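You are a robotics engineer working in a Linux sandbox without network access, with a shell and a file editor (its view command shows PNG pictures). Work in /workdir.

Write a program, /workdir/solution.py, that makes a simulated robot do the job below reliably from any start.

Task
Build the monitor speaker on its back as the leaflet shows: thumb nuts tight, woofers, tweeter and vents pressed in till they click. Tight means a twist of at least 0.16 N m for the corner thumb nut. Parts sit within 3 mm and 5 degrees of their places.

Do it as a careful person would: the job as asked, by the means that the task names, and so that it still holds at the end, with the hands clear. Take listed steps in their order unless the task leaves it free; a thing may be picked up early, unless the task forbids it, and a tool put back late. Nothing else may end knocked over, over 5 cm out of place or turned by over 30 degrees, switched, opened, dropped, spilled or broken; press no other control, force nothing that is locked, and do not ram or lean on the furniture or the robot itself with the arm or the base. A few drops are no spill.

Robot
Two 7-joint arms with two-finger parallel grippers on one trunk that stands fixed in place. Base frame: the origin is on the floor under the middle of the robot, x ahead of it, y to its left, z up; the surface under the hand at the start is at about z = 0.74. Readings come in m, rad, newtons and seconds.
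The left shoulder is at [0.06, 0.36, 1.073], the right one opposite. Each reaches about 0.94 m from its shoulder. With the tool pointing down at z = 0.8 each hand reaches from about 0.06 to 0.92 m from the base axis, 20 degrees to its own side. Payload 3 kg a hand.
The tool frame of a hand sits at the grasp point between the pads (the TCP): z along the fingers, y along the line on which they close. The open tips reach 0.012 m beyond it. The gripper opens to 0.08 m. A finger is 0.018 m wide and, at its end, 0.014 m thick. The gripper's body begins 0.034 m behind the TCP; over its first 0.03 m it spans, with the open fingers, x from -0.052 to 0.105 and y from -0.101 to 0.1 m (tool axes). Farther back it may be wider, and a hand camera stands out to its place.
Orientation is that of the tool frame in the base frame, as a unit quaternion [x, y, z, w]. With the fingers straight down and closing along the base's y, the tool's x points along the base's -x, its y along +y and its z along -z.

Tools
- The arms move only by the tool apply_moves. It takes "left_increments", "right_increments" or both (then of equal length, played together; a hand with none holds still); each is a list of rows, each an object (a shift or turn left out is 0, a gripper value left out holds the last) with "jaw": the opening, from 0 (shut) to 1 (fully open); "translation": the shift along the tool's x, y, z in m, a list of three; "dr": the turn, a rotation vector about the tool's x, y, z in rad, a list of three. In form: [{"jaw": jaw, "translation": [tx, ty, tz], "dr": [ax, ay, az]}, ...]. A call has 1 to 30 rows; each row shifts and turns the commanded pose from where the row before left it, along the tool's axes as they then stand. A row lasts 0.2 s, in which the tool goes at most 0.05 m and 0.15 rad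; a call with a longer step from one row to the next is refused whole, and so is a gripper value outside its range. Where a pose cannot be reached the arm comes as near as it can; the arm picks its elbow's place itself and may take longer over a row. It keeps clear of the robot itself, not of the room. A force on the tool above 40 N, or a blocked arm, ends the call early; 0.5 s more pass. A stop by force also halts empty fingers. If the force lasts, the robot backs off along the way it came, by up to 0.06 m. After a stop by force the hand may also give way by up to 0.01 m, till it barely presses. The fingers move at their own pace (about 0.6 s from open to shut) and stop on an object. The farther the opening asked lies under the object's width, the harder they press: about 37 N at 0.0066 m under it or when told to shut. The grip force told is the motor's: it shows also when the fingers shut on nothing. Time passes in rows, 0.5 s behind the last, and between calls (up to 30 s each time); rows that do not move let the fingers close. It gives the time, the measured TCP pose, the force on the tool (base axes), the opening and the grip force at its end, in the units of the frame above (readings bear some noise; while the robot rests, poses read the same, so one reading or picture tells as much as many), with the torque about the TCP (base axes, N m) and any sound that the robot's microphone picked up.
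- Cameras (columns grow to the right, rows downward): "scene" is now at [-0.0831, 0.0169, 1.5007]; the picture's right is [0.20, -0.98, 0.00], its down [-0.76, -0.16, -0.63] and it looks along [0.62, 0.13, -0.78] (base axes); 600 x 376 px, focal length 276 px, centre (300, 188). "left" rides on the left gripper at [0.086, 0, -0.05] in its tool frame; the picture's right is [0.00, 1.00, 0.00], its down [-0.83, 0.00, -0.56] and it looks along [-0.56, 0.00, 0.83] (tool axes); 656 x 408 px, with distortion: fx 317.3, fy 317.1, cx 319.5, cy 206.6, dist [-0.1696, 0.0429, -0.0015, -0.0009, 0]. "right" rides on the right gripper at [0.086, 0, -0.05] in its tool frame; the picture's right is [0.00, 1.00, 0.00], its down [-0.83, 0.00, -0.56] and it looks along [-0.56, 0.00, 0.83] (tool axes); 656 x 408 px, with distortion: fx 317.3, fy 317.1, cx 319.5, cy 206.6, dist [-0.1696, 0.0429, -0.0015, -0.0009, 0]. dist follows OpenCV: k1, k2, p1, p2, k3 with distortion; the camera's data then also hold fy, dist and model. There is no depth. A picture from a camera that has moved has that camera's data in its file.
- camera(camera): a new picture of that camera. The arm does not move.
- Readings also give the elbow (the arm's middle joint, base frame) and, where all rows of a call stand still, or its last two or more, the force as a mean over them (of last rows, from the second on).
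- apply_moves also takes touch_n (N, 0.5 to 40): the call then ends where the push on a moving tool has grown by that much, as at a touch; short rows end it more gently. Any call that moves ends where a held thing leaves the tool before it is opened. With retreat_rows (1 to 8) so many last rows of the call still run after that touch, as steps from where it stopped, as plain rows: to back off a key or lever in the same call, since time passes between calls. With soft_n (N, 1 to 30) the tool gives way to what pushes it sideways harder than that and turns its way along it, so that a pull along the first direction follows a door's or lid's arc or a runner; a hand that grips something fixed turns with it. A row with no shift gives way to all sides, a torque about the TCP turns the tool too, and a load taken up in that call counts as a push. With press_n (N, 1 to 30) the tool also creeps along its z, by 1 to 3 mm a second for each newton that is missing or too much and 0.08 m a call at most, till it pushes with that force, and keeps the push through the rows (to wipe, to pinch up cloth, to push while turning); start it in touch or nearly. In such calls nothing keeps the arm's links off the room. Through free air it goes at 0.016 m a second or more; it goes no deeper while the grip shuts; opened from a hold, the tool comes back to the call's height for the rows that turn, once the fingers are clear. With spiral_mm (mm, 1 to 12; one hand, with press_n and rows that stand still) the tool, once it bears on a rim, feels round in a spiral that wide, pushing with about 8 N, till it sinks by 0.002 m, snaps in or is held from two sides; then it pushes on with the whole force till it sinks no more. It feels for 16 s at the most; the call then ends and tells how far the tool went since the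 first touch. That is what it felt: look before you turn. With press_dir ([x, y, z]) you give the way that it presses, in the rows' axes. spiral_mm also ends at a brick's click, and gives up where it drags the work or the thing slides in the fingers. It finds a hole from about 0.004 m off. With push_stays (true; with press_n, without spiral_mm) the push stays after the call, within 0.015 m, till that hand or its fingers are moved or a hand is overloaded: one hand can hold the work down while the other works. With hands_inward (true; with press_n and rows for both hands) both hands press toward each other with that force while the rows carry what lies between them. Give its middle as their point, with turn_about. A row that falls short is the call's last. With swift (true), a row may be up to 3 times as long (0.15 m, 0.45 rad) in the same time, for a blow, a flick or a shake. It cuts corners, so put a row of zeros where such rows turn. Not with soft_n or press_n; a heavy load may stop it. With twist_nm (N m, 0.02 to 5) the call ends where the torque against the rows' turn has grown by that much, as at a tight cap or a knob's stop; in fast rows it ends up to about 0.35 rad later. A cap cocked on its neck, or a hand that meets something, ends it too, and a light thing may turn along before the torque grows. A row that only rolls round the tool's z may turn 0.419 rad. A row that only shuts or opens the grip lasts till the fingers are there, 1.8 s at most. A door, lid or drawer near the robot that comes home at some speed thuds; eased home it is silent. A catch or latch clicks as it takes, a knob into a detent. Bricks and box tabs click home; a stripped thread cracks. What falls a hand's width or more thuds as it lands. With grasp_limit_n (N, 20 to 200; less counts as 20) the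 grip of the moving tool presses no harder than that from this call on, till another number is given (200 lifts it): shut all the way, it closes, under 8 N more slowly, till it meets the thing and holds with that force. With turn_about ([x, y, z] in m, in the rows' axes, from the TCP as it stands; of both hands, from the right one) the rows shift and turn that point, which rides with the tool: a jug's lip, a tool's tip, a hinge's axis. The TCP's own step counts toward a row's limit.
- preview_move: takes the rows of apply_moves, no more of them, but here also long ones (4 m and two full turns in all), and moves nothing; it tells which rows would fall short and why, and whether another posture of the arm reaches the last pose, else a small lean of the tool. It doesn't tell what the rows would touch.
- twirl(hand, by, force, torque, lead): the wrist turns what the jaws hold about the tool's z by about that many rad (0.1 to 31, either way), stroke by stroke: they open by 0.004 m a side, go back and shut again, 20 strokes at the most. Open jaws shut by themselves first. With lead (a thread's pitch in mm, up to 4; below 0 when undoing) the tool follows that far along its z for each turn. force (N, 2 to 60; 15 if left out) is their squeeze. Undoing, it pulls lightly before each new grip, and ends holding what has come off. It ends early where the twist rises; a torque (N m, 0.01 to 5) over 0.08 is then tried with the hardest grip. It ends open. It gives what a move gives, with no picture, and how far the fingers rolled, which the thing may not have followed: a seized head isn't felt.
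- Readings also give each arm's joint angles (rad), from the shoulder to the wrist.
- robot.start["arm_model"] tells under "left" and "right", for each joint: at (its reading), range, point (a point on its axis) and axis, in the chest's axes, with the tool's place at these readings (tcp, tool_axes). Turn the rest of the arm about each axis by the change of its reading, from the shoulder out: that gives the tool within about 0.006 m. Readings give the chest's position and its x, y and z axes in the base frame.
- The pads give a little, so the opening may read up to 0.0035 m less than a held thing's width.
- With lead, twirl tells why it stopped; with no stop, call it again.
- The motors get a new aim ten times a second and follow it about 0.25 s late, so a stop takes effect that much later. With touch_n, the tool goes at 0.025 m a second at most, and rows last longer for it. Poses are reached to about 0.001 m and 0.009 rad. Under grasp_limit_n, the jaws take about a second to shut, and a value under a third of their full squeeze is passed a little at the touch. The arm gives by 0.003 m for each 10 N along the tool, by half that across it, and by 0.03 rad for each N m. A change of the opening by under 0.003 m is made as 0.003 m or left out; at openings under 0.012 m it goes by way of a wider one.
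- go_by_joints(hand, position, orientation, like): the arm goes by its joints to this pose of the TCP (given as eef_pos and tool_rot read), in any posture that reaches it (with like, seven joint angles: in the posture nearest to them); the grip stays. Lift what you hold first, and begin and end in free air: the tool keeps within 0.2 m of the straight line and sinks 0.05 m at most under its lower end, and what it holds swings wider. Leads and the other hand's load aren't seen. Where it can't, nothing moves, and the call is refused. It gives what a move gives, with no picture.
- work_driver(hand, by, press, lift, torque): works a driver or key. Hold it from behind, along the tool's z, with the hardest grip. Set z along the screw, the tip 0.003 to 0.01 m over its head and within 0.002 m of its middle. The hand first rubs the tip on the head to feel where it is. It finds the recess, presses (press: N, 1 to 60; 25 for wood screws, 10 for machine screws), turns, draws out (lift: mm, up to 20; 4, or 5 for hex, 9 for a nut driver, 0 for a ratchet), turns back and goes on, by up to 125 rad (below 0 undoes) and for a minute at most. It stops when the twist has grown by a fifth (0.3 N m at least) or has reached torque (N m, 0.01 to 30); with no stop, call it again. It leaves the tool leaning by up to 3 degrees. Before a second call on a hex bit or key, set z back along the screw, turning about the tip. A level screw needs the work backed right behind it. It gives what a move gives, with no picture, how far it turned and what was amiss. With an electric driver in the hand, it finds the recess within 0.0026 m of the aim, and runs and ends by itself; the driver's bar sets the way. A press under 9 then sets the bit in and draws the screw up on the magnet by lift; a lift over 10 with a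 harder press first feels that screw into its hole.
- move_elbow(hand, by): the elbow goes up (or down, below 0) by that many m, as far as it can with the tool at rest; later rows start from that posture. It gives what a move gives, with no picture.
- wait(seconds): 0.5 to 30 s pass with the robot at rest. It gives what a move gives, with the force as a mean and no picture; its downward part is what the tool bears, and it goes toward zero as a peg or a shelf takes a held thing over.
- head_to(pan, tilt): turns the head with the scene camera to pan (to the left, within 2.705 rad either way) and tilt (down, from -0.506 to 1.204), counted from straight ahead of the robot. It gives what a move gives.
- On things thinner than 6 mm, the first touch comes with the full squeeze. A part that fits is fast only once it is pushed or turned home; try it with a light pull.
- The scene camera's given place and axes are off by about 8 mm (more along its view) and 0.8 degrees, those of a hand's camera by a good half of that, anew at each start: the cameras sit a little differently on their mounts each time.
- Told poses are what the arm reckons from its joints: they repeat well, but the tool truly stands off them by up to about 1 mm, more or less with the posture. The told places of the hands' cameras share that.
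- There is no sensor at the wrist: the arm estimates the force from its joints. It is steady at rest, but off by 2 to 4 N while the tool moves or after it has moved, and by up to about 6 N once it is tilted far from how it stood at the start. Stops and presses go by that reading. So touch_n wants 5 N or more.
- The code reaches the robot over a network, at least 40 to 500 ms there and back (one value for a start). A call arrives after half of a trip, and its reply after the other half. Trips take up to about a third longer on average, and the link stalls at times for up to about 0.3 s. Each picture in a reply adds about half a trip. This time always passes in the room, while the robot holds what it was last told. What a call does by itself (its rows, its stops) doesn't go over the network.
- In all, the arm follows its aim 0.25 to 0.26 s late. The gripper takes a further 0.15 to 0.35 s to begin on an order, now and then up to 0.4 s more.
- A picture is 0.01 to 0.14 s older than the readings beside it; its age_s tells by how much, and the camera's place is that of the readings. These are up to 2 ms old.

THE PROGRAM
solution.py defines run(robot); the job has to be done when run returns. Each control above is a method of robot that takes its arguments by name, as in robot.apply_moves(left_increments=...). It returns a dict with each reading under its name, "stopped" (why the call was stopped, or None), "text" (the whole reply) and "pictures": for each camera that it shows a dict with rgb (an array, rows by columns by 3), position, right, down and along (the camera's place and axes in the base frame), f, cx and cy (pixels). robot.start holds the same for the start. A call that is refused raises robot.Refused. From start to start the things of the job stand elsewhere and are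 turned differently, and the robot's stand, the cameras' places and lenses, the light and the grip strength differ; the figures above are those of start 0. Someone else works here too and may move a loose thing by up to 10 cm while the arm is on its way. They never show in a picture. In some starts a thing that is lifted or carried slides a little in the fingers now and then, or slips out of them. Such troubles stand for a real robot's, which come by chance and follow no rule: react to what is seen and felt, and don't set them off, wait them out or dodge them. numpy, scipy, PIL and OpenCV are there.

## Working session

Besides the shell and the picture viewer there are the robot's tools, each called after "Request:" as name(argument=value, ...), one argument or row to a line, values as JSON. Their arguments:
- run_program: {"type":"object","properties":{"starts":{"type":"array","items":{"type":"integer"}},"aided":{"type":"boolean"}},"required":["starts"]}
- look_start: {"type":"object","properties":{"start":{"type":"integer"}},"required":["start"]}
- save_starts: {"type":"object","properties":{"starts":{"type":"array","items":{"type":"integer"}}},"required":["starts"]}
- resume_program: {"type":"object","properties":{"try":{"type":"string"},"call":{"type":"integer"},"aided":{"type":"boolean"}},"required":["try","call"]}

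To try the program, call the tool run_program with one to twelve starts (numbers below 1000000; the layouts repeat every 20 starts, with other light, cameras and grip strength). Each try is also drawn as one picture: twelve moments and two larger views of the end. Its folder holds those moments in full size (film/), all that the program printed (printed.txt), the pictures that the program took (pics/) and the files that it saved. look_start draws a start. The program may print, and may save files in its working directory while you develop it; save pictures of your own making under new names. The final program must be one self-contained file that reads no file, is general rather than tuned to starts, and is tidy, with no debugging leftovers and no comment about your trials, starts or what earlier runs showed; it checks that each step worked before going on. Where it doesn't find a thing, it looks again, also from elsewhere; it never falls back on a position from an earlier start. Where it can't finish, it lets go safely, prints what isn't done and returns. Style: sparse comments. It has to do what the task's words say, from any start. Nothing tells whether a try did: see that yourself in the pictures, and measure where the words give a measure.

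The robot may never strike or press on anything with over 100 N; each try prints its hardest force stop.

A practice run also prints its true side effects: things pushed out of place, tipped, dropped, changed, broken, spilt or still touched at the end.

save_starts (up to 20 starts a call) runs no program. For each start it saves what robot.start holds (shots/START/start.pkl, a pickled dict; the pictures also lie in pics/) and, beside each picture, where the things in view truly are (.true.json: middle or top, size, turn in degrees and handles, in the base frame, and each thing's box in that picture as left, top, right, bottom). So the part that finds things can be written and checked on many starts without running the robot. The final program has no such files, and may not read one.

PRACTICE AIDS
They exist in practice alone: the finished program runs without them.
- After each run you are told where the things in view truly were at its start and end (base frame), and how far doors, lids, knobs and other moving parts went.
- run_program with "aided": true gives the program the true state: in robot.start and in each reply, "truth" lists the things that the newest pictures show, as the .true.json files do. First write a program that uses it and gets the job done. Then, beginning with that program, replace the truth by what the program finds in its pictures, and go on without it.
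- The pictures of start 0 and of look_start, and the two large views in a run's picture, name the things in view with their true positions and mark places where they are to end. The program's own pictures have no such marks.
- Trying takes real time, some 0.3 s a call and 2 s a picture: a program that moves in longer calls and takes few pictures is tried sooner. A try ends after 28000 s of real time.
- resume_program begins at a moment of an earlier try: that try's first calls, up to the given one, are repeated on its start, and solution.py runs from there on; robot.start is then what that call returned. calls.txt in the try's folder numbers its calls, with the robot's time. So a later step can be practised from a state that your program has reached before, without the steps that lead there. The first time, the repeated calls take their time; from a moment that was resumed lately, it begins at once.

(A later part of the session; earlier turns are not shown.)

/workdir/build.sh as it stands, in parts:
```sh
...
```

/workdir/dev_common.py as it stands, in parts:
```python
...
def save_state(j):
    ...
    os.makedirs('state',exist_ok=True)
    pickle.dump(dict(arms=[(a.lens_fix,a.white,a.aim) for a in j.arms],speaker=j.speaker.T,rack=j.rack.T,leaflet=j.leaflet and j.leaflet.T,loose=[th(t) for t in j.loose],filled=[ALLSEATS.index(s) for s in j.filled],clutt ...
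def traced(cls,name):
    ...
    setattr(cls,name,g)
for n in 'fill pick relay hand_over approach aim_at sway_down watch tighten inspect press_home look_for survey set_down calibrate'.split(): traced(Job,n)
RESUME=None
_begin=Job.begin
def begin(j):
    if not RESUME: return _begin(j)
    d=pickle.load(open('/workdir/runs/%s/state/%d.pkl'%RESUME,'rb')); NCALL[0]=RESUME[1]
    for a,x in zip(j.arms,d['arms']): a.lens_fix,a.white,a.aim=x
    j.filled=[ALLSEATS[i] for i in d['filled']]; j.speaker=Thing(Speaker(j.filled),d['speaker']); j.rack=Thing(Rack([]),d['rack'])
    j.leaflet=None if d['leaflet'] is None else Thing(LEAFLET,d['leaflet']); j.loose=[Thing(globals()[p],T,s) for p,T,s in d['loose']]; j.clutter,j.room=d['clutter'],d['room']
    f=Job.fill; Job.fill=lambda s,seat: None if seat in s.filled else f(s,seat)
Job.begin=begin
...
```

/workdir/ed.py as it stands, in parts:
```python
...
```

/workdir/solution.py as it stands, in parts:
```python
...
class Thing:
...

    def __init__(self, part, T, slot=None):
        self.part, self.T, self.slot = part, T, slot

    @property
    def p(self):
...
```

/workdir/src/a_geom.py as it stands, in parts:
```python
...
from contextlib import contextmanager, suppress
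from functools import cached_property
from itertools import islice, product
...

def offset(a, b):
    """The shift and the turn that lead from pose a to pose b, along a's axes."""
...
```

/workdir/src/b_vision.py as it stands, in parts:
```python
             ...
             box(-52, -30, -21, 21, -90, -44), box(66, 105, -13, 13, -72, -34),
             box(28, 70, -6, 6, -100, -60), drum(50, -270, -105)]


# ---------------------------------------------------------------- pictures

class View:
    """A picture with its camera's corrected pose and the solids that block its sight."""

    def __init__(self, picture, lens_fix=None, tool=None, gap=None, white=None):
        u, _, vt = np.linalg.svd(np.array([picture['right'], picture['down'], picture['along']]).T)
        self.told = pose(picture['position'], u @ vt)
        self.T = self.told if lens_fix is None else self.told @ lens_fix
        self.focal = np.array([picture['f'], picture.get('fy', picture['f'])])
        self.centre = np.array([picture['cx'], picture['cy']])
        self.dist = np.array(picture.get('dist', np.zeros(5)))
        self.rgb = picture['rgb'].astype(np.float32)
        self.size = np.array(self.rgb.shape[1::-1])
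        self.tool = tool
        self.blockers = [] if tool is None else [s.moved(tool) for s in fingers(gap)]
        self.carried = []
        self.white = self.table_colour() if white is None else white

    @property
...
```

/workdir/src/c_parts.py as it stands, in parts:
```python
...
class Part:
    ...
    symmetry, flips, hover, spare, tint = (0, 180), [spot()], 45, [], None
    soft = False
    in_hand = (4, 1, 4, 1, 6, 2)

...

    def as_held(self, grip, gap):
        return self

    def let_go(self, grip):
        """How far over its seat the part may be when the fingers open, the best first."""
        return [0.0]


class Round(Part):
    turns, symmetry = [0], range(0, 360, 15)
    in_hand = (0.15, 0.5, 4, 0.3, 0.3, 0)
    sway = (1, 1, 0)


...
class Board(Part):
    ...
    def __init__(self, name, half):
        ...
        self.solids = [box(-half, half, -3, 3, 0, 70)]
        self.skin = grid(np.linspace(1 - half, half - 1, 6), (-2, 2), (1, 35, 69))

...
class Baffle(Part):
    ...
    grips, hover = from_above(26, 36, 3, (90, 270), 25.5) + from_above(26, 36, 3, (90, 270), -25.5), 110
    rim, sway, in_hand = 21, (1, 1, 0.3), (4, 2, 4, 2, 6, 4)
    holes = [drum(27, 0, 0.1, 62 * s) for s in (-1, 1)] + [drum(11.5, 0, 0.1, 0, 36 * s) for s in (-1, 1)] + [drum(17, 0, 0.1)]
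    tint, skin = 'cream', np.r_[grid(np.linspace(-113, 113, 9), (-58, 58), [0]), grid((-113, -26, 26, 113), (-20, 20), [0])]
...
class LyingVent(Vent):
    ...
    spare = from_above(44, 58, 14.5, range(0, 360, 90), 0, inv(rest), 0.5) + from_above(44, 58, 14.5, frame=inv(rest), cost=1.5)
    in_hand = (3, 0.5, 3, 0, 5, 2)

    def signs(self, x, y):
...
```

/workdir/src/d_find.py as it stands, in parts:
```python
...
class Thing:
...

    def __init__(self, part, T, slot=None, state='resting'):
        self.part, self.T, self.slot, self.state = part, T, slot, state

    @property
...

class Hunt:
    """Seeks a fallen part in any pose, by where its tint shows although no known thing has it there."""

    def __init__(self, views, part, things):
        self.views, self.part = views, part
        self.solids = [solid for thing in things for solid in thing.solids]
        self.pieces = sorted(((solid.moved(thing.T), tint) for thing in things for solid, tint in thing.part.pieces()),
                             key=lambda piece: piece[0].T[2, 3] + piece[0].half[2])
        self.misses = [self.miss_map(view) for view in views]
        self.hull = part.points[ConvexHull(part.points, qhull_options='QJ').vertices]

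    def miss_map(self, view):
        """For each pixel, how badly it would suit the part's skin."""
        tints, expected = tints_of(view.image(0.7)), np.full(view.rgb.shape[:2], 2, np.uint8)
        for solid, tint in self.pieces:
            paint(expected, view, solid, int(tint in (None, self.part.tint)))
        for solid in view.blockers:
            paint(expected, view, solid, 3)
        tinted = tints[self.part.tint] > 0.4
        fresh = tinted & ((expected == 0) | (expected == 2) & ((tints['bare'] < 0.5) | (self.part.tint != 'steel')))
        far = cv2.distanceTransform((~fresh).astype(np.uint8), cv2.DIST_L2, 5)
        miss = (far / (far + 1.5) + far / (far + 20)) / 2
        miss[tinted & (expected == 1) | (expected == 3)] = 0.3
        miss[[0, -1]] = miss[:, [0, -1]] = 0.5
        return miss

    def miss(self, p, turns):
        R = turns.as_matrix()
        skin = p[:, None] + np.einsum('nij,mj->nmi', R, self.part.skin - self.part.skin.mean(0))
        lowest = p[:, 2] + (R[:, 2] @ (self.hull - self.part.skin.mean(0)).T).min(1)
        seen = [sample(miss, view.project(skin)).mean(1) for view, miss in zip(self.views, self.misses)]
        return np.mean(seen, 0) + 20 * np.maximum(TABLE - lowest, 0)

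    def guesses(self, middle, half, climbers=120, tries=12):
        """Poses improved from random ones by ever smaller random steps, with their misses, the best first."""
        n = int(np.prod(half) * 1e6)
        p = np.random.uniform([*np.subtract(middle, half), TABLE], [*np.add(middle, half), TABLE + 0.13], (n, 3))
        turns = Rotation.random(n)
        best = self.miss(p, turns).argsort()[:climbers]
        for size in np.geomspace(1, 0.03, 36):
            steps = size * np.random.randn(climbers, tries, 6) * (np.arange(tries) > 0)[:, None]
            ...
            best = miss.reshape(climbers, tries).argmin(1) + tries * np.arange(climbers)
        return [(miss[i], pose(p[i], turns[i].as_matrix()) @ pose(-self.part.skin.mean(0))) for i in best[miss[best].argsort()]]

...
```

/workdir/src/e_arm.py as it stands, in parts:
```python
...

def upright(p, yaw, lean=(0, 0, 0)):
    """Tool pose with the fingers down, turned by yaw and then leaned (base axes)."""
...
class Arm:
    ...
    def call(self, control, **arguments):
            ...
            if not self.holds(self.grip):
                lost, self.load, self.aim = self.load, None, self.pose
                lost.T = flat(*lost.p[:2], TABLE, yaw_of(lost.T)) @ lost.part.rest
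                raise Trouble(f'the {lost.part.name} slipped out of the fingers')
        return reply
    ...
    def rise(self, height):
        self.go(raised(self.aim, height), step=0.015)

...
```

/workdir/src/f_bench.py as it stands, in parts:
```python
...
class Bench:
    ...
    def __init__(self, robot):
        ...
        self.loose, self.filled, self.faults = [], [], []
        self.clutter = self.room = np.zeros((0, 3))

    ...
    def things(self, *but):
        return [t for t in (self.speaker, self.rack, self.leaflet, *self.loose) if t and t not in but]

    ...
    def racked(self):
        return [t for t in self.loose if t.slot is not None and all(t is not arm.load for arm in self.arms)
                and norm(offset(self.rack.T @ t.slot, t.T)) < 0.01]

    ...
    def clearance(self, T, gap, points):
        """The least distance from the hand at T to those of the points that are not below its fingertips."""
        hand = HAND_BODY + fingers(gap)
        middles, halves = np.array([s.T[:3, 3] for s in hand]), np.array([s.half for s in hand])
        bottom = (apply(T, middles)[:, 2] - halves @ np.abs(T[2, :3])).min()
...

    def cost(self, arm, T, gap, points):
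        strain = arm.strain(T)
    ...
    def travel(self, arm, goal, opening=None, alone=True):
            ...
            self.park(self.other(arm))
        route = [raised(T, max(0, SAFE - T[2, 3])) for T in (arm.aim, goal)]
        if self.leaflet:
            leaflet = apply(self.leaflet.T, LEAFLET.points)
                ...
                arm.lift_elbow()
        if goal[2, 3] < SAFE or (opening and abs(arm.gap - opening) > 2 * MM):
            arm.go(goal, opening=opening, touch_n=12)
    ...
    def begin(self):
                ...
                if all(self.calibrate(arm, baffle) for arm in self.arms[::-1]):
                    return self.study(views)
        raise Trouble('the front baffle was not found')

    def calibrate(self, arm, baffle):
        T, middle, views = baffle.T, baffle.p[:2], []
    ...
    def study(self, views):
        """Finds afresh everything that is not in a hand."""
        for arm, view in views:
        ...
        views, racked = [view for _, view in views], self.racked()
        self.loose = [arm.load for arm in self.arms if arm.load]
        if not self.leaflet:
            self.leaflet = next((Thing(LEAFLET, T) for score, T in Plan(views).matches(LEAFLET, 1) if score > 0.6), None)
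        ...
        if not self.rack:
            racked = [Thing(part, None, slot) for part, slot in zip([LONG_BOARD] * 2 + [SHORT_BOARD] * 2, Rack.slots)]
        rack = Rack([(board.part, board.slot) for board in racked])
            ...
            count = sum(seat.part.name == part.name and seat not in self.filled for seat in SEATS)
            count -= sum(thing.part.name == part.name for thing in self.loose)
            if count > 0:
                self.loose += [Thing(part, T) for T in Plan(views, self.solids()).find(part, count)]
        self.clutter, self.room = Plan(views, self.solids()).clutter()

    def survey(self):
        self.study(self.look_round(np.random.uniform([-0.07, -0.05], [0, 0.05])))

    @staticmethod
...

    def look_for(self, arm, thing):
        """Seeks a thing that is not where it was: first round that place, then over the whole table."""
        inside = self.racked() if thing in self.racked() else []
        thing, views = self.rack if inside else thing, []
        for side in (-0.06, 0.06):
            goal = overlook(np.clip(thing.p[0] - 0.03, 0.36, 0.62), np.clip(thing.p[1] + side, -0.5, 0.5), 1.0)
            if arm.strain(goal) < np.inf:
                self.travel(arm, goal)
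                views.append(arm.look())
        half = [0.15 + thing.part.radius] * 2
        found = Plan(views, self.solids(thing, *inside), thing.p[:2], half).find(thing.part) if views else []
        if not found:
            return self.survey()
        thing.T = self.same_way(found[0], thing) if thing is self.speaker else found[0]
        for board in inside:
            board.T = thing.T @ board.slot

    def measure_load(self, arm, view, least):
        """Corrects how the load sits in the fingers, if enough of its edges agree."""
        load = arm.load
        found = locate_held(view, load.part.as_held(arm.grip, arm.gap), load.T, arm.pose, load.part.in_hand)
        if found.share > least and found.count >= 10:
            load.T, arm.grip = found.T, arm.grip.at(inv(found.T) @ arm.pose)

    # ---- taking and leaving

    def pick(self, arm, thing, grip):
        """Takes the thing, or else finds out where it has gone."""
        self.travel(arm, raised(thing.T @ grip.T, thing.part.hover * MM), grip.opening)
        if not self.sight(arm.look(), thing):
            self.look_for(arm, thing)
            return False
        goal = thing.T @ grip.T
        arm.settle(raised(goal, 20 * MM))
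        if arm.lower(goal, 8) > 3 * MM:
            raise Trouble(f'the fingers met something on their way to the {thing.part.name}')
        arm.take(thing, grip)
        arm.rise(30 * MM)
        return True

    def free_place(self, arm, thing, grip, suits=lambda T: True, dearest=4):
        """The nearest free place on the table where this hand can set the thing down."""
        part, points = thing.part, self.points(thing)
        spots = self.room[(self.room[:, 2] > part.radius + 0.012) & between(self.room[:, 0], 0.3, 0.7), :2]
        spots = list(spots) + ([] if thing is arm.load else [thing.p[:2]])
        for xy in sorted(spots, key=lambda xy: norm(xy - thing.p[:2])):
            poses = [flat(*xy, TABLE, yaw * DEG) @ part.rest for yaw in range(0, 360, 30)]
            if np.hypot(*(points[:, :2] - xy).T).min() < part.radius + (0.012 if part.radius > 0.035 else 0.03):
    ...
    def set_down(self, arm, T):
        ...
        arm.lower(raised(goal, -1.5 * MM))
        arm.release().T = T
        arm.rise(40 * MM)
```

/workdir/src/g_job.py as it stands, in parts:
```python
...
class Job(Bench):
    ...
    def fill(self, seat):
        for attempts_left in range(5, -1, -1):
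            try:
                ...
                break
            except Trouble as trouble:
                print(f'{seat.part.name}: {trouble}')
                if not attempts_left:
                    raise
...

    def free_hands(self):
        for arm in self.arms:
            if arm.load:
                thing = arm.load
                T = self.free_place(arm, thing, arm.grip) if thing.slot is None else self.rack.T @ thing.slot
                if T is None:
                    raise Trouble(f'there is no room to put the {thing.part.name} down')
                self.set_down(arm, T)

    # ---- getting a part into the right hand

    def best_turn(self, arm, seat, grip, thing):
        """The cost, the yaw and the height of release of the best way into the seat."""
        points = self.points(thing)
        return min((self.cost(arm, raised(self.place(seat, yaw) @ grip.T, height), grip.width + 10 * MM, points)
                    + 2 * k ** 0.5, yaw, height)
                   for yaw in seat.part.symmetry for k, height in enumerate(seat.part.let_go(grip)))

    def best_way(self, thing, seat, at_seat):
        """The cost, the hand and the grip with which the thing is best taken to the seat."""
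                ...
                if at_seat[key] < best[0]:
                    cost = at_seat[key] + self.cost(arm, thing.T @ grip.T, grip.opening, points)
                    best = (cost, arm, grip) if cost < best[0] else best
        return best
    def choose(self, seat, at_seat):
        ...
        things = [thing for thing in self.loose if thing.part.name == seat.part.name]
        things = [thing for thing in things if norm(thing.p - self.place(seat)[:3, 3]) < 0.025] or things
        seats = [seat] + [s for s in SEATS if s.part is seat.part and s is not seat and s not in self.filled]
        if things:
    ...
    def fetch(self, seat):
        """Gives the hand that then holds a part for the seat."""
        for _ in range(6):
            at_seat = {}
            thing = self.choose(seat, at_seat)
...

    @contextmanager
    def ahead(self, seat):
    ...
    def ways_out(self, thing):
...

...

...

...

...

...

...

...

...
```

```bash
cd /workdir && cat > e1.py <<'EOF'
from ed import *
# ---- geometry / hand
sub(A,"def offset(a, b):",'''def backed(T, distance):
    """A tool pose moved as steeply up as the plane between its fingers allows."""
    return shifted(T, distance * unit(UP - T[2, 1] * T[:3, 1]))


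def plumb(T):
    """A tool pose turned about its closing line until the fingers point most nearly down."""
    return nudge(T, [0, 0, 0, 0, np.arctan2(-T[2, 0], -T[2, 2]), 0])


def offset(a, b):''')
sub(A,'''             box(28, 70, -6, 6, -100, -60), drum(50, -270, -105)]
''','''             box(28, 70, -6, 6, -100, -60), drum(50, -270, -105)]


@lru_cache(64)
def hand_boxes(gap):
    hand = HAND_BODY + fingers(gap)
    return np.array([solid.T[:3, 3] for solid in hand]), np.array([solid.half for solid in hand])


def hand_bottom(T, gap):
    middles, halves = hand_boxes(gap)
    return (apply(T, middles)[:, 2] - halves @ np.abs(T[2, :3])).min()


def hand_distance(T, gap, points):
    """From the hand at T to the nearest of the points, if that is near at all."""
    middles, halves = hand_boxes(gap)
    points = apply(inv(T), points)
    points = points[(np.abs(points) < [0.15, 0.15, 0.3]).all(1)]
    outside = np.maximum(np.abs(points[:, None] - middles) - halves, 0)
    return np.sqrt((outside ** 2).sum(-1).min(initial=0.045 ** 2))
''')
sub(A,"import cached_property","import cached_property, lru_cache")

# ---- parts
sub(C,'''        self.skin = grid(np.linspace(1 - half''','''        flat_down = pose([0, 0, 35 * MM], rot([90 * DEG, 0, 0]))
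        self.spare = [grip for x in (0, -0.35, 0.35, -0.7, 0.7)
                      for grip in from_above(70, 80, 6, (0, 180), x * half, flat_down, abs(x))]
        self.by_ends = [grip for end in (-90, 90) for x in (0, -18, 18) for grip in from_above(
            6, 40, half - 5, (0, 180), x, pose([0, 0, 35 * MM], rot([0, end * DEG, 0])), abs(x) / 18)]
        self.skin = grid(np.linspace(1 - half''')
sub(C,'''    in_hand = (3, 0.5, 3, 0, 5, 2)
''','''    in_hand, by_flange = (3, 0.5, 3, 0, 5, 2), from_above(24, 42, 39, [180])
    flips = [spot(yaw=yaw) for yaw in range(0, 360, 3)]
''')
sub(C,'''    def as_held(self, grip, gap):
        return self

''','''    def as_held(self, grip, gap):
        return self

    def laid(self, grip):
        """How a hand with that grip can set the part on the level z = 0, tipped so little that it rights itself."""
        for tip in (0, 10, -10, 20, -20, 30, -30):
            T = nudge(self.rest @ grip.T, [0, 0, 0, 0, tip * DEG, 0]) @ inv(grip.T)
            T = raised(T, -apply(T, self.points)[:, 2].min() if tip else 0)
            short = 1.5 * MM - hand_bottom(T @ grip.T, grip.opening)
            if short < 4 * MM:
                return raised(T, max(short, 0))

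''')

# ---- hunt
between(D,"class Hunt:","    def guesses(",'''class Hunt:
    """Seeks a fallen part in any pose, by where its tint shows although nothing known has it there."""
    ALIKE = {'felt': ('cream', 'walnut'), 'cream': ('felt',), 'steel': ('black',)}

    def __init__(self, views, part, things, strangers):
        self.views, self.part = views, part
        self.solids = [solid for thing in things for solid in thing.solids]
        self.pieces = sorted(((solid.moved(thing.T), tint) for thing in things for solid, tint in thing.part.pieces()),
                             key=lambda piece: piece[0].T[2, 3] + piece[0].half[2])
        self.support = KDTree(np.vstack([apply(thing.T, thing.part.points) for thing in things] + [strangers]))
        self.maps = [self.maps_of(view, strangers) for view in views]
        self.middle = part.skin.mean(0)
        self.hull = part.points[ConvexHull(part.points, qhull_options='QJ').vertices]

    def maps_of(self, view, strangers):
        """For each pixel, how badly it suits a point on the part, and a point just beside it."""
        tints, own = tints_of(view.image(0.7)), self.part.tint
        old = np.uint8(tints['bare'] > 0.5) if own == 'steel' else np.zeros(view.rgb.shape[:2], np.uint8)
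        for uv in np.vstack([view.project(strangers - depth * UP) for depth in (0, 25 * MM)]):
            cv2.circle(old, np.round(uv).astype(int).tolist(), 6, 1, -1)
        for solid, tint in self.pieces:
            paint(old, view, solid, int(tint in (None, own, *self.ALIKE.get(own, ()))))
        for solid in view.blockers:
            paint(old, view, solid, 2)
        tinted = tints[own] > 0.4
        fresh = np.uint8(tinted & (old == 0))
        far, deep = (cv2.distanceTransform(mask, cv2.DIST_L2, 5) for mask in (1 - fresh, fresh))
        on = (far / (far + 1.5) + far / (far + 20)) / 2
        on[tinted & (old == 1) | (old == 2)] = on[[0, -1]] = on[:, [0, -1]] = 0.3
        return on, deep / (deep + 3)

    def miss(self, p, turns):
        """How badly the poses, given by the part's middle and its turn, suit the pictures."""
        R, ways = turns.as_matrix(), ring(1, 0, ANY, n=8)[:, 6:8]
        skin = p[:, None] + (self.part.skin - self.middle) @ R.transpose(0, 2, 1)
        miss = 20 * np.maximum(TABLE - p[:, 2] - (R[:, 2] @ (self.hull - self.middle).T).min(1), 0)
        for view, (on, beside) in zip(self.views, self.maps):
            uv = view.project(skin)
            rim = np.take_along_axis(uv, (uv @ ways.T).argmax(1)[..., None], 1) + 3 * ways
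            miss += (sample(on, uv).mean(1) + 0.4 * sample(beside, rim).mean(1)) / len(self.views)
        return miss

''')
s=open(D).read(); s=s[:s.index("        return [(miss[i], pose(p[i]")]
s+='''        return [pose(p[i], turns[i].as_matrix()) @ pose(-self.middle) for i in best[miss[best].argsort()]]

    def merit(self, found):
        """High where edges and tint bear the fit out and the part has something to lie on."""
        points = apply(found.T, self.part.points)
        afloat = min(points[:, 2].min() - TABLE - self.part.feet, self.support.query(points)[0].min())
        miss = self.miss(apply(found.T, [self.middle]), Rotation.from_matrix(found.T[None, :3, :3]))[0]
        return found.share * found.count / (found.count + 40) * (1 - miss) * (0.5 + 0.5 * ramp(afloat, 12 * MM, 5 * MM))

    def find(self, middle, half):
        """The merit and the pose of the best fit within half of the middle."""
        part, tried, fits = self.part, [], []
        for T in self.guesses(middle, half):
            if len(tried) < 14 and all(tree.query(apply(T, self.hull))[0].max() > 5 * MM for tree in tried):
                tried.append(KDTree(apply(T, part.points)))
                T = fit(self.views, part, T, [6] * 6, self.solids).T
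                fits.append(fit(self.views, part, T, [6] * 6, self.solids))
        best = max(fits, key=self.merit)
        return self.merit(best), max((best.T @ flip for flip in part.flips), key=lambda T: (T @ inv(part.rest))[2, 2])
'''
s=s.replace("by ever smaller random steps, with their misses, the best first","by ever smaller random steps, the best first")
open(D,'w').write(s)
sub(C,"    soft = False\n","    soft, feet = False, 0\n")
sub(C,"    rim, sway, in_hand = 21, (1, 1, 0.3), (4, 2, 4, 2, 6, 4)\n","    rim, sway, in_hand, feet = 21, (1, 1, 0.3), (4, 2, 4, 2, 6, 4), 14 * MM\n")

# ---- arm
sub(E,'''                lost, self.load, self.aim = self.load, None, self.pose
                lost.T = flat(*lost.p[:2], TABLE, yaw_of(lost.T)) @ lost.part.rest
''','''                lost, self.load, self.aim = self.load, None, self.pose
                lost.state = 'lost'
''')
sub(E,"        self.go(raised(self.aim, height), step=0.015)","        self.go(backed(self.aim, height), step=0.015)")

# ---- bench
sub(F,"        self.clutter = self.room = np.zeros((0, 3))","        self.strangers = self.clutter = self.room = np.zeros((0, 3))")
sub(F,"if t and t not in but]","if t and t not in but and t.state != 'lost']")
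sub(F,"if t.slot is not None and all(t is not arm.load for arm in self.arms)\n                and norm(offset(self.rack.T @ t.slot, t.T)) < 0.01]","if t.slot is not None and t.state == 'resting'\n                and all(t is not arm.load for arm in self.arms) and norm(offset(self.rack.T @ t.slot, t.T)) < 0.01]")
between(F,"        hand = HAND_BODY + fingers(gap)\n        middles","    def cost(",'''        bottom = hand_bottom(T, gap)
        return hand_distance(T, gap, points[points[:, 2] > bottom - 0.5 * MM]) if bottom >= TABLE + 1 * MM else 0.0

''')
sub(F,'''        route = [raised(T, max(0, SAFE - T[2, 3])) for T in (arm.aim, goal)]
''','''        height = SAFE
        if arm.load:
            hang = max(T[2, 3] - apply(T @ inv(arm.grip.T), arm.load.part.points)[:, 2].min() for T in (arm.aim, goal))
            height += max(0, hang - 0.07)
        route = [raised(T, max(0, height - T[2, 3])) for T in (arm.aim, goal)]
''')
sub(F,"        if goal[2, 3] < SAFE or","        if goal[2, 3] < height or")
sub(F,'''                    return self.study(views)
''','''                    self.study(views)
                    self.strangers = self.clutter
                    return
''')
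sub(F,'''        """Finds afresh everything that is not in a hand."""''','''        """Finds afresh everything that rests on the table."""''')
sub(F,"        self.loose = [arm.load for arm in self.arms if arm.load]\n","        held = [arm.load for arm in self.arms]\n        self.loose = [thing for thing in self.loose if thing in held or thing.state != 'resting']\n")
sub(F,'''            count -= sum(thing.part.name == part.name for thing in self.loose)
            if count > 0:
                self.loose += [Thing(part, T) for T in Plan(views, self.solids()).find(part, count)]
''','''            alike = [thing for thing in self.loose if thing.part.name == part.name]
            lost = [thing for thing in alike if thing.state == 'lost']
            count -= len(alike) - len(lost)
            found = Plan(views, self.solids()).find(part, count) if count > 0 else []
            self.loose = [t for t in self.loose if t not in lost[count - len(found):]] + [Thing(part, T) for T in found]
''')
sub(F,'''        self.study(self.look_round(np.random.uniform([-0.07, -0.05], [0, 0.05])))
''','''        views = self.look_round(np.random.uniform([-0.07, -0.05], [0, 0.05]))
        self.study(views)
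        for thing in self.loose:
            if thing.state == 'lost':
                hunt = Hunt([view for _, view in views], thing.part, self.things(), self.strangers)
                thing.T = hunt.find((0.58, 0), (0.28, 0.55))[1]
''')
between(F,"    def look_for(self","    def measure_load",'''    def look_for(self, arm, thing):
        """Seeks a thing that is not where it was: first round that place, then over the whole table."""
        inside = self.racked() if thing in self.racked() else []
        thing = self.rack if inside else thing
        x, y = thing.p[:2]
        views = self.look_from(arm, [overlook(np.clip(x - 0.03, 0.36, 0.62), np.clip(y + side, -0.5, 0.5), 1.0)
                                     for side in (-0.06, 0.06)])
        found, half = [], [0.15 + thing.part.radius] * 2
        if views and not isinstance(thing.part, Board):
            found = Plan(views, self.solids(thing, *inside), (x, y), half).find(thing.part)
        if found and (thing.state == 'resting' or fit(views, thing.part, found[0], solids=self.solids(thing)).share > 0.8):
            thing.T, thing.state = self.same_way(found[0], thing) if thing is self.speaker else found[0], 'resting'
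            for board in inside:
                board.T = thing.T @ board.slot
        elif not (thing in self.loose and self.hunt(arm, thing, views)):
            self.survey()

    def look_from(self, arm, poses):
        views, points = [], self.points()
        for goal in poses:
            if arm.strain(goal) < np.inf and self.clearance(goal, 0.08, points) > 25 * MM:
                self.travel(arm, goal, None if arm.load else 0.08)
                views.append(arm.look())
        return views

    def hunt(self, arm, thing, views):
        """Looks at the thing's place from all round. Tells whether it lies near there, in whatever pose."""
        middle = np.clip(thing.p[:2], [0.38, -0.55], [0.68, 0.55])
        yaws = np.arctan2(*(middle - arm.shoulder)[::-1]) + arm.sign * np.array([45, -25, -95, -165]) * DEG
        views = views + self.look_from(arm, [upright([*middle, 1.0] - rz(yaw) @ [0.06, 0, 0], yaw) for yaw in yaws])
        if len(views) < 2:
            return False
        merit, T = Hunt(views, thing.part, self.things(thing), self.strangers).find(thing.p[:2], (0.16, 0.16))
        if merit > 0.4:
            thing.T, thing.state = T, 'askew'
        return merit > 0.4

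''')
between(F,"        self.travel(arm, raised(thing.T @ grip.T, thing.part.hover","    def free_place",'''        self.travel(arm, backed(thing.T @ grip.T, thing.part.hover * MM), grip.opening)
        if thing.state == 'askew':
            thing.state = 'lost'
        elif not self.sight(arm.look(), thing):
            self.look_for(arm, thing)
            return False
        goal = thing.T @ grip.T
        arm.settle(backed(goal, 20 * MM))
        if arm.lower(goal, 8) > 3 * MM:
            arm.rise(25 * MM)
            raise Trouble(f'the fingers met something on their way to the {thing.part.name}')
        arm.take(thing, grip)
        thing.state = 'resting'
        arm.rise(30 * MM)
        return True

''')
between(F,"    def free_place","        spots = self.room",'''    def free_place(self, arm, thing, grip, laid, suits=lambda T: True, dearest=4):
        """The nearest free place on the table where this hand can set the thing down, laid that way."""
        part, points = thing.part, self.points(thing)
''')
sub(F,"+ ([] if thing is arm.load else [thing.p[:2]])","+ [thing.origin] + ([] if thing is arm.load or thing.state != 'resting' else [thing.p[:2]])")
sub(F,"yaw * DEG) @ part.rest for yaw","yaw * DEG) @ laid for yaw")
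sub(F,'''        arm.release().T = T
''','''        thing = arm.release()
        thing.T = T
        if tilt_of(T @ inv(thing.part.rest)) > 2 * DEG or isinstance(thing.part, Board) and thing not in self.racked():
            thing.state = 'lost'
''')
sub(D,'''slot=None, state='resting'):
        self.part, self.T, self.slot, self.state = part, T, slot, state
''','''slot=None):
        self.part, self.T, self.slot, self.state = part, T, slot, 'resting'
        self.origin = T[:2, 3]
''')
sub(F,"[Thing(part, None, slot) for","[Thing(part, slot, slot) for")

# ---- job
between(G,"    def free_hands(self):","    # ---- getting a part",'''    def free_hands(self):
        for arm in self.arms:
            if arm.load:
                T = self.place_for_load(arm)
                if T is None:
                    raise Trouble(f'there is no room to put the {arm.load.part.name} down')
                self.set_down(arm, T)

    def place_for_load(self, arm):
        thing, grip = arm.load, arm.grip
        if thing.slot is not None and tilt_of(grip.T) < 30 * DEG and arm.strain(self.rack.T @ thing.slot @ grip.T) < np.inf:
            return self.rack.T @ thing.slot
        laid = thing.part.laid(grip)
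        if laid is None:
            laid = pose(R=DOWN) @ inv(grip.T)
            laid = raised(laid, max(-apply(laid, thing.part.points)[:, 2].min(), 14 * MM))
        return self.free_place(arm, thing, grip, laid)

''')
sub(G,'''                    cost = at_seat[key] + self.cost(arm, thing.T @ grip.T, grip.opening, points)
''','''                    T = thing.T @ grip.T
                    cost = at_seat[key] + self.cost(arm, T, grip.opening, points) if tilt_of(T) < 40 * DEG else np.inf
''')
sub(G,'''        things = [thing for thing in things if norm(thing.p - self.place(seat)[:3, 3]) < 0.025] or things
''','''        things = [thing for thing in things if thing.state != 'resting'
                  or norm(thing.p - self.place(seat)[:3, 3]) < 0.025][:1] or things
''')
between(G,"        for _ in range(6):\n            at_seat = {}","    @contextmanager",'''        for _ in range(8):
            at_seat = {}
            thing = self.choose(seat, at_seat)
            if not thing:
                self.survey()
                continue
            if thing.state == 'lost':
                self.look_for(self.arms[int(thing.p[1] < 0)], thing)
                continue
            _, arm, grip = self.best_way(thing, seat, at_seat)
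            if arm:
                if self.pick(arm, thing, grip):
                    return self.hand_over(arm, LYING_VENT.by_flange, VENT) if thing.part is LYING_VENT else arm
                continue
            arm = self.raise_board(thing, seat) if isinstance(thing.part, Board) else None
            if arm:
                return arm
            if not self.relay(thing, seat):
                thing.state = 'lost' if thing.state == 'askew' else thing.state
                self.survey()
        raise Hopeless(f'no {seat.part.name} was found within reach')

''')
between(G,"        part, points, ways = thing.part","    def relay(",'''        part, ways = thing.part, []
        points = self.points(thing) if thing.state == 'resting' else self.points()
        for grip, lean in product(part.grips + part.spare, (0, -15, 15, -27, 27, -38, 38)):
            T = nudge(plumb(thing.T @ grip.T), [0, 0, 0, 0, lean * DEG, 0])
            short = max(TABLE + 1.3 * MM - hand_bottom(T, grip.opening), 3 * MM if lean else 0)
            if short < 11 * MM and abs(T[2, 1]) < 0.7:
                for height in {short} if thing.state == 'resting' else {short, max(short, 6 * MM)}:
                    U = backed(T, height)
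                    ways += [(grip.cost + tilt_of(U) / (15 * DEG) + (height > short) + self.cost(arm, U, grip.opening, points),
                              arm, grip.at(inv(thing.T) @ U)) for arm in self.arms]
        return sorted((way for way in ways if way[0] < np.inf), key=lambda way: way[0])

''')
between(G,"            before, thing.T = thing.T, T","    def make_room",'''            before, thing.T = thing.T, flat(*T[:2, 3], TABLE, yaw_of(T @ inv(thing.part.rest))) @ thing.part.rest
            with self.ahead(seat):
                cost = self.best_way(thing, seat, at_seat)[0]
            thing.T = before
            return cost < min(at_seat.values()) + slack

        ways = [(arm, grip, thing.part.laid(grip)) for _, arm, grip in self.ways_out(thing) if thing.slot is None]
        ways = [way for way in ways if way[2] is not None]
        ways = ways[:3] + [way for way in ways[3:] if way[0] is not ways[0][0]][:2]
        for slack, (arm, grip, laid) in product((2, 6), ways):
            T = self.free_place(arm, thing, grip, laid, suits, slack + 2)
            if T is not None:
                if self.pick(arm, thing, grip):
                    self.set_down(arm, T)
                return True
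        return False

''')
between(G,"    def make_room(self):","    # ---- putting a part into",'''    def make_room(self):
        """Moves those things aside that the walls of the speaker are going to hem in."""
        def lifting(thing):
            return min((way[0] for way in self.ways_out(thing)), default=np.inf)

        for seat in [seat for seat in SEATS if isinstance(seat.part, Round)]:
            with self.ahead(seat):
                thing = self.choose(seat, {})
                hemmed = thing and thing.state == 'resting' and not self.best_way(thing, seat, {})[1]
                later = lifting(thing) if hemmed else 0
            if hemmed and lifting(thing) < later - 1:
                try:
                    self.relay(thing, seat)
                except Trouble as trouble:
                    print(f'{seat.part.name}: {trouble}')
                    self.free_hands()

    def raise_board(self, board, seat):
        """Lifts a fallen board, and has the other hand hold it while this one takes it by its top."""
        part = board.part
        for _, arm, grip in self.ways_out(board) if board.state == 'askew' else []:
            if self.best_turn(arm, seat, part.grips[0], board)[0] < np.inf and self.meeting(arm, grip, part.by_ends):
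                self.pick(arm, board, grip)
                return self.hand_over(self.hand_over(arm, part.by_ends, part), part.grips, part)

    def meeting(self, giver, held, grips):
        """The pose in which a hand best offers what it holds, and the grip by which the other takes it."""
        hand = np.vstack([solid.surface(0.008) for solid in HAND_BODY + fingers(held.width + 10 * MM)])
        best, choice = np.inf, None
        for grip in grips:
            clear = min(hand_distance(nudge(grip.T, [0, 0, -back, 0, 0, 0]), grip.opening, apply(held.T, hand))
                        for back in (0, 0.03, 0.06))
            down, across = grip.T[:3, 2] + held.T[:3, 2], unit(grip.T[:3, 2] - held.T[:3, 2])
            if clear < 3 * MM or not 0.8 < norm(down) < 1.8:
                continue
            for heading in (0, -20, 20, -40, 40):
                way = rz(heading * DEG) @ [0, giver.sign, 0]
                R = np.c_[way, -UP, np.cross(UP, way)] @ np.array([across, unit(down), np.cross(across, unit(down))])
                T = pose([0.45, 0, 0.97] - R @ (held.T[:3, 3] + grip.T[:3, 3]) / 2, R)
                cost = giver.strain(T @ held.T) + self.other(giver).strain(T @ grip.T) + abs(heading) / 20 \\
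                    + grip.cost + 4 * ramp(clear, 25 * MM, 0) ** 2
                if cost < best:
                    best, choice = cost, (T @ held.T, grip)
        return choice

    def hand_over(self, giver, grips, part):
        """Passes a thing to the other hand, which takes it as that part by one of the grips."""
        taker, thing, meeting = self.other(giver), giver.load, self.meeting(giver, giver.grip, grips)
        if not meeting:
            raise Trouble('the other hand cannot take it over')
        offer, grip = meeting
        self.travel(giver, offer)
        self.travel(taker, nudge(thing.T @ grip.T, [0, 0, -0.07, 0, 0, 0]), grip.opening, alone=False)
        taker.go(nudge(thing.T @ grip.T, [0, 0, -0.025, 0, 0, 0]), touch_n=10)
        found = locate_held(taker.look(), part, thing.T, giver.pose, (4, 2, 4, 2, 8, 2), giver.hand)
        if found.shows(part):
            thing.T = found.T
        try:
            taker.go(thing.T @ grip.T, touch_n=8)
            taker.take(thing, grip)
            giver.release()
            thing.part = part
        finally:
            idle = giver if taker.load else taker
            idle.go(nudge(idle.aim, [0, 0, -0.05, 0, 0, 0]), step=0.02)
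        self.park(giver)
        return taker

''')
sub(G,'''            except Trouble as trouble:
                print(f'{seat.part.name}: {trouble}')
                if not attempts_left:''','''            except Trouble as trouble:
                print(f'{seat.part.name}: {trouble}')
                if not attempts_left or isinstance(trouble, Hopeless):''')
sub(G,"range(5, -1, -1)","range(7, -1, -1)")
sub(G,"        self.loose.remove(nut)\n","        nut.state = 'lost'\n")
sub(E,'''def upright(p''','''class Hopeless(Trouble):
    """Trying again would not help."""


def upright(p''')
EOF
python e1.py && cat > t_h2.py <<'EOF'
from t_m1 import *
j=restore('027_start129',41)
for a in j.arms:
    T,g=j.meeting(a,LYING_VENT.grips[0],LYING_VENT.by_flange); print(T[:3,3],np.hstack(yaw_and_lean(T))/DEG)
    held=LYING_VENT.grips[0]; hand = np.vstack([solid.surface(0.008) for solid in HAND_BODY + fingers(held.width + 10 * MM)])
    print('clear',hand_distance(g.T,g.opening,apply(held.T,hand)))
    for part in (LONG_BOARD,SHORT_BOARD):
        b=Thing(part,flat(0.4,0.3*a.sign-0.1,TABLE+0.003,0.4)@pose(R=rot([np.pi/2,0,0])),Rack.slots[0]); b.state='askew'; j.loose.append(b)
        W=j.ways_out(b); j.loose.pop(); print(part.name,len(W))
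        for c,arm,grip in W[:3]:
            m=j.meeting(arm,grip,part.by_ends); m2=m and j.meeting(j.other(arm),m[1],part.grips)
            print('  %.1f'%c,arm.side,grip.T[:3,3]*1e3,(b.T@grip.T)[2,3],m and (m[1].T[:3,3]*1e3,np.hstack(yaw_and_lean(m[0]))/DEG),m2 and np.hstack(yaw_and_lean(m2[0]))/DEG)
for part,tilt,h in((TWEETER,75,0),(WOOFER,70,0),(NUT,90,0),(PAD,90,0),(CROSSOVER,130,0),(CROSSOVER,50,0)):
    T=pose([0.4,-0.42,0],rot([0,tilt*DEG,0])); T=raised(T,TABLE-apply(T,part.points)[:,2].min())
    b=Thing(part,T); b.state='askew'; j.loose.append(b); W=j.ways_out(b); j.loose.pop()
    L=[(round(c,1),round(tilt_of(T@g.T)/DEG),round(tilt_of(part.laid(g))/DEG)) for c,a,g in W if part.laid(g) is not None]
    print(part.name,len(W),L[:5])
EOF
python t_h2.py
```

```text
0.60 [ 0.57 -0.03] 14.999999999999998 [ 0.56 -0.03] 14.190866349317897 0.5932415519399249 474

0.45 [ 0.57 -0.03] 14.999999999999998 [ 0.56 -0.03] 14.12653391899828 0.7154046997389034 548
0.27 [0.84 0.62] 90.0 [0.84 0.6 ] 88.82920639516001 0.2046783625730994 35
0.25 [0.98 0.49] 175.0 [1.   0.48] 176.06136406139862 0.23333333333333334 28

[566.39 -30.7  739.77] 13.995421751904916 0.6770833333333334 390 1.0567643642425537
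[564.67 -31.51 739.26] 14.271255805891379 0.6924050632911393 547 1.0746791362762451Traceback (most recent call last):
  File "/workdir/e1.py", line 14, in <module>
    sub(A,'''             box(28, 70, -6, 6, -100, -60), drum(50, -270, -105)]
    ~~~^^^^^^^^^^^^^^^^^^^^^^^^^^^^^^^^^^^^^^^^^^^^^^^^^^^^^^^^^^^^^^^^^^^^^^^
    ''','''             box(28, 70, -6, 6, -100, -60), drum(50, -270, -105)]
    ^^^^^^^^^^^^^^^^^^^^^^^^^^^^^^^^^^^^^^^^^^^^^^^^^^^^^^^^^^^^^^^^^^^^^^^^
    ...<19 lines>...
        return np.sqrt((outside ** 2).sum(-1).min(initial=0.045 ** 2))
        ^^^^^^^^^^^^^^^^^^^^^^^^^^^^^^^^^^^^^^^^^^^^^^^^^^^^^^^^^^^^^^
    ''')
    ^^^^
  File "/workdir/ed.py", line 2, in sub
    s=open(f).read(); assert s.count(a)==1,(f,s.count(a),a); open(f,'w').write(s.replace(a,b))
                             ^^^^^^^^^^^^^
AssertionError: ('/workdir/src/a_geom.py', 0, '             box(28, 70, -6, 6, -100, -60), drum(50, -270, -105)]\n')
```

```bash
cd /workdir && ls *.py | tr '\n' ' '; grep -n "HAND_BODY =" src/*.py; python - <<'EOF'
s=open('/workdir/e1.py').read()
i=s.index('sub(A,"def offset(a, b):"'); k=s.index("sub(A,'''             box(28")
s=s[:i]+s[k:].replace("sub(A,'''             box(28","sub(B,'''             box(28",1)
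open('/workdir/e1.py','w').write(s)
EOF
python e1.py && cat > t_h2.py <<'EOF'
from t_m1 import *
j=restore('027_start129',41)
for a in j.arms:
    T,g=j.meeting(a,LYING_VENT.grips[0],LYING_VENT.by_flange); print(T[:3,3],np.hstack(yaw_and_lean(T))/DEG)
    held=LYING_VENT.grips[0]; hand = np.vstack([solid.surface(0.008) for solid in HAND_BODY + fingers(held.width + 10 * MM)])
    print('clear',hand_distance(g.T,g.opening,apply(held.T,hand))*1e3)
    for part in (LONG_BOARD,SHORT_BOARD):
        b=Thing(part,flat(0.4,0.45*a.sign-0.2,TABLE+0.003,0.4)@pose(R=rot([np.pi/2,0,0])),Rack.slots[0]); b.state='askew'; j.loose.append(b)
        W=j.ways_out(b); j.loose.pop(); print(part.name,len(W))
        for c,arm,grip in W[:2]:
            m=j.meeting(arm,grip,part.by_ends); m2=m and j.meeting(j.other(arm),m[1],part.grips)
            print('  %.1f'%c,arm.side,grip.T[:3,3]*1e3,round((b.T@grip.T)[2,3],4),m and (m[1].T[:3,3]*1e3,np.hstack(yaw_and_lean(m[0]))/DEG),m2 and np.hstack(yaw_and_lean(m2[0]))/DEG)
for part,tilt,h in((TWEETER,75,0),(WOOFER,70,0),(NUT,90,0),(PAD,90,0),(CROSSOVER,130,0),(CROSSOVER,50,0)):
    T=pose([0.4,-0.42,0],rot([0,tilt*DEG,0])); T=raised(T,TABLE-apply(T,part.points)[:,2].min())
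    b=Thing(part,T); b.state='askew'; j.loose.append(b); W=j.ways_out(b); j.loose.pop()
    L=[(round(float(c),1),round(tilt_of(T@g.T)/DEG),round(tilt_of(part.laid(g))/DEG)) for c,a,g in W if part.laid(g) is not None]
    print(part.name,len(W),L[:5])
EOF
python t_h2.py
```

```text
base0.py dbg.py dev_collect.py dev_common.py dev_r.py dev_x1.py dev_x2.py dev_x3.py dev_x4.py dev_x5.py dev_x6.py dev_x7.py dev_x8.py dev_x9.py dump.py e1.py ed.py lib.py mont.py pfit.py show.py solution.py t_b1.py t_c1.py t_cal.py t_cal2.py t_f1.py t_f2.py t_fr.py t_fr2.py t_h0.py t_h1.py t_h2.py t_j1.py t_j2.py t_j3.py t_k1.py t_k2.py t_l1.py t_l2.py t_l3.py t_m1.py t_n1.py t_o1.py t_p1.py t_p2.py t_p3.py t_q1.py t_q2.py t_q3.py t_reach.py t_s1.py t_s2.py t_s3.py t_w1.py vis0.py src/b_vision.py:61:HAND_BODY = [box(-21, 21, -101, 101, -50, -36), box(-29, 29, -102, 102, -105, -50),
[0.45 0.01 0.96] [-90.   -41.25  -0.     0.  ]
clear 7.906816087980781
long side board 0
short side board 0
[ 0.45 -0.01  0.96] [90.   41.25 -0.    0.  ]
clear 7.906816087980781
long side board 0
short side board 0
tweeter 44 [(3.6, 0, 10), (4.1, 14, 10), (4.4, 15, 30), (4.9, 0, 10), (4.9, 27, 20)]
woofer 49 [(4.2, 14, 30), (4.5, 0, 30), (4.5, 14, 30), (5.0, 14, 0), (5.3, 15, 20)]
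thumb nut 17 [(4.2, 0, 30), (4.3, 15, 20), (5.2, 15, 20), (6.0, 27, 10), (9.0, 38, 30)]
damping pad 87 [(3.2, 0, 30), (3.3, 0, 30), (4.0, 0, 30), (4.2, 27, 30), (4.2, 27, 30)]
crossover board 0 []
crossover board 99 [(2.8, 0, 20), (3.7, 0, 0), (3.8, 0, 20), (3.8, 0, 20), (4.4, 15, 10)]
```

```bash
cd /workdir && ps aux | grep -c python; cat > e1.py <<'EOF'
from ed import *
sub(C,"from_above(70, 80, 6, (0, 180)","from_above(70, 80, 0, (0, 180)")
sub(C,"            if short < 4 * MM:","            if short < 4 * MM and tilt_of(T @ grip.T) < 52 * DEG:")
between(G,"        part, ways = thing.part, []\n","    def relay(",'''        part, ways = thing.part, []
        points, lifts = (self.points(thing), [0]) if thing.state == 'resting' else (self.points(), [0, 5 * MM, 10 * MM])
        for grip, lean in product(part.grips + part.spare, (0, -15, 15, -27, 27, -38, 38)):
            deepest = nudge(plumb(thing.T @ grip.T), [0, 0, 0, 0, lean * DEG, 0])
            least = max(TABLE + 1.3 * MM - hand_bottom(deepest, grip.opening), 3 * MM if lean else 0)
            for lift in {max(lift, least) for lift in lifts}:
                T = backed(deepest, lift)
                x, y, z = apply(inv(T) @ thing.T, part.points).T
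                if abs(T[2, 1]) < 0.7 and ((abs(x) < 9 * MM) & (z < 9.5 * MM) & (abs(y) > 0.4 * grip.width)).any():
                    cost = grip.cost + tilt_of(T) / (15 * DEG) + (lift - least) / (8 * MM)
                    ways += [(cost + self.cost(arm, T, grip.opening, points), arm, grip.at(inv(thing.T) @ T))
                             for arm in self.arms]
        return sorted((way for way in ways if way[0] < np.inf), key=lambda way: way[0])

''')
EOF
python e1.py; python t_h2.py
```

```text
2
[0.45 0.01 0.96] [-90.   -41.25  -0.     0.  ]
clear 7.906816087980781
long side board 5
  9.6 right [-68.6   12.22  35.  ] 0.7552 (array([93.,  0., 35.]), array([90. , 52.5, -0. ,  0. ])) [-90. -45.  -0.   0.]
  9.7 right [-68.6   12.22  35.  ] 0.7552 (array([93.,  0., 35.]), array([-50.  ,  40.22,  33.75,  -0.  ])) [ 50.   -34.47  28.93   0.  ]
short side board 0
[ 0.45 -0.01  0.96] [90.   41.25 -0.    0.  ]
clear 7.906816087980781
long side board 25
  3.6 right [-34.3  10.3  35. ] 0.7533 (array([93.,  0., 35.]), array([90., 45., -0.,  0.])) [-90. -45.  -0.   0.]
  3.9 right [68.6 10.3 35. ] 0.7533 (array([93.,  0., 35.]), array([90., 45., -0.,  0.])) [-90. -45.  -0.   0.]
short side board 25
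  3.6 right [-15.22  10.3   35.  ] 0.7533 (array([38.5,  0. , 35. ]), array([90., 45., -0.,  0.])) [-90. -45.  -0.   0.]
  3.9 right [-30.45  10.3   35.  ] 0.7533 (array([38.5,  0. , 35. ]), array([90., 45., -0.,  0.])) [-90. -45.  -0.   0.]
tweeter 61 [(3.6, 0, 30), (4.1, 14, 30), (4.4, 15, 30), (4.5, 14, 30), (4.5, 0, 30)]
woofer 89 [(4.0, 14, 30), (4.3, 14, 30), (4.5, 0, 30), (4.5, 14, 30), (4.7, 20, 20)]
thumb nut 24 [(4.3, 15, 30), (4.3, 15, 30), (5.0, 15, 30), (5.8, 27, 20), (6.0, 27, 20)]
damping pad 133 [(4.2, 27, 30), (4.2, 27, 30), (4.2, 15, 30), (4.3, 15, 30), (4.4, 27, 30)]
crossover board 0 []
crossover board 119 [(2.8, 0, 20), (3.5, 0, 20), (3.7, 0, 0), (3.8, 0, 20), (4.1, 0, 20)]
```

```bash
cd /workdir && cat > e1.py <<'EOF'
from ed import *
sub(G,"(abs(y) > 0.4 * grip.width))","(abs(y) > min(0.4 * grip.width, 7 * MM)))")
sub('/workdir/dev_common.py',"RESUME=None\n",'''_hi,_hf=Hunt.__init__,Hunt.find
def hi(s,views,part,things,strangers):
    s.inputs=dict(views=[v.n for v in views],part=pid(part),things=[(pid(t.part),t.T) for t in things],strangers=strangers); _hi(s,views,part,things,strangers)
def hf(s,middle,half):
    m,T=_hf(s,middle,half); os.makedirs('hunts',exist_ok=True); c=apply(T,(s.part.points.min(0)+s.part.points.max(0))/2)
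    tr=[x for x in JOB[0].arms[0].readings.get('truth',[]) if s.part.name in x['name']]
    pickle.dump(dict(s.inputs,middle=np.array(middle),half=half,T=T,merit=m,truth=tr),open('hunts/%d.pkl'%NCALL[0],'wb'))
    tr=min(tr,key=lambda x:norm(x['centre']-c)) if tr else None
    log('PRINT hunt #%d'%NCALL[0],s.part.name,len(s.views),'merit %.2f'%m,(c*1e3).round(),'tilt %.0f'%(np.arccos(T[2,2])/DEG),tr and (((c-tr['centre'])*1e3).round(),tr['tilt'])); return m,T
Hunt.__init__,Hunt.find=hi,hf
RESUME=None
''')
sub('/workdir/dev_common.py',"def begin(j):\n","def begin(j):\n    JOB[0]=j\n")
sub('/workdir/dev_common.py',"j.clutter,j.room=d['clutter'],d['room']\n","j.clutter,j.room=d['clutter'],d['room']; j.strangers=j.clutter\n")
sub('/workdir/dev_common.py',"set_down calibrate'","set_down calibrate raise_board hunt'")
sub('/workdir/dev_common.py',"loose=[th(t) for t in j.loose]","loose=[th(t) for t in j.loose if t.state!='lost']")
EOF
python e1.py
cat > dev_drop.py <<'EOF'
# practice only: lets go of each part once on its way
DROP=dict(left=None,seats=None,lo=0.0)
_fill2,_play2=Job.fill,Arm.play
def fill2(j,seat):
    if seat in j.filled: return
    k=ALLSEATS.index(seat); DROP['left']=None
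    if DROP['seats'] is None or k in DROP['seats']: DROP['left']=np.random.uniform(DROP['lo'],1)
    DROP['seat']=seat; DROP['on']=False; DROP['n']=0
    try: _fill2(j,seat)
    except Trouble as t:
        builtins.print('GIVEN UP',seat.part.name)
        if k<9: raise
        j.loose=[t for t in j.loose if t.state=='resting']
def play2(a,rows,**o):
    if a.load and DROP['left'] is not None and 'press_n' not in o and 'translation' in rows[0] and a.load.part is not LYING_VENT:
        j=JOB[0]; goal=j.place(DROP['seat'])[:3,3]+[0,0,a.grip.T[2,3]+(DROP['seat'].part.rim*MM+0.01)]
        if not DROP['on']:
            p=a.aim[:3,3]; DROP['on']=True; DROP['way']=DROP['left']*(max(0,SAFE-p[2])+norm(goal[:2]-p[:2])*0.6+max(0,SAFE-goal[2]))
        for i,r in enumerate(rows):
            t=r.get('translation',[0,0,0]); DROP['way']-=np.hypot(0.6*norm(t[:2]),t[2])
            if DROP['way']<0:
                DROP['left']=None; rows=[dict(x) for x in rows[:i+3]]; i=max(0,i-1); rows[i]['jaw']=min(1,(a.grip.width+0.006)/0.08); rows+=[{},{}]; log('PRINT drop'); break
    return _play2(a,rows,**o)
Job.fill,Arm.play=fill2,play2
EOF
./build.sh dev_drop.py
```

```text
(no output)
```

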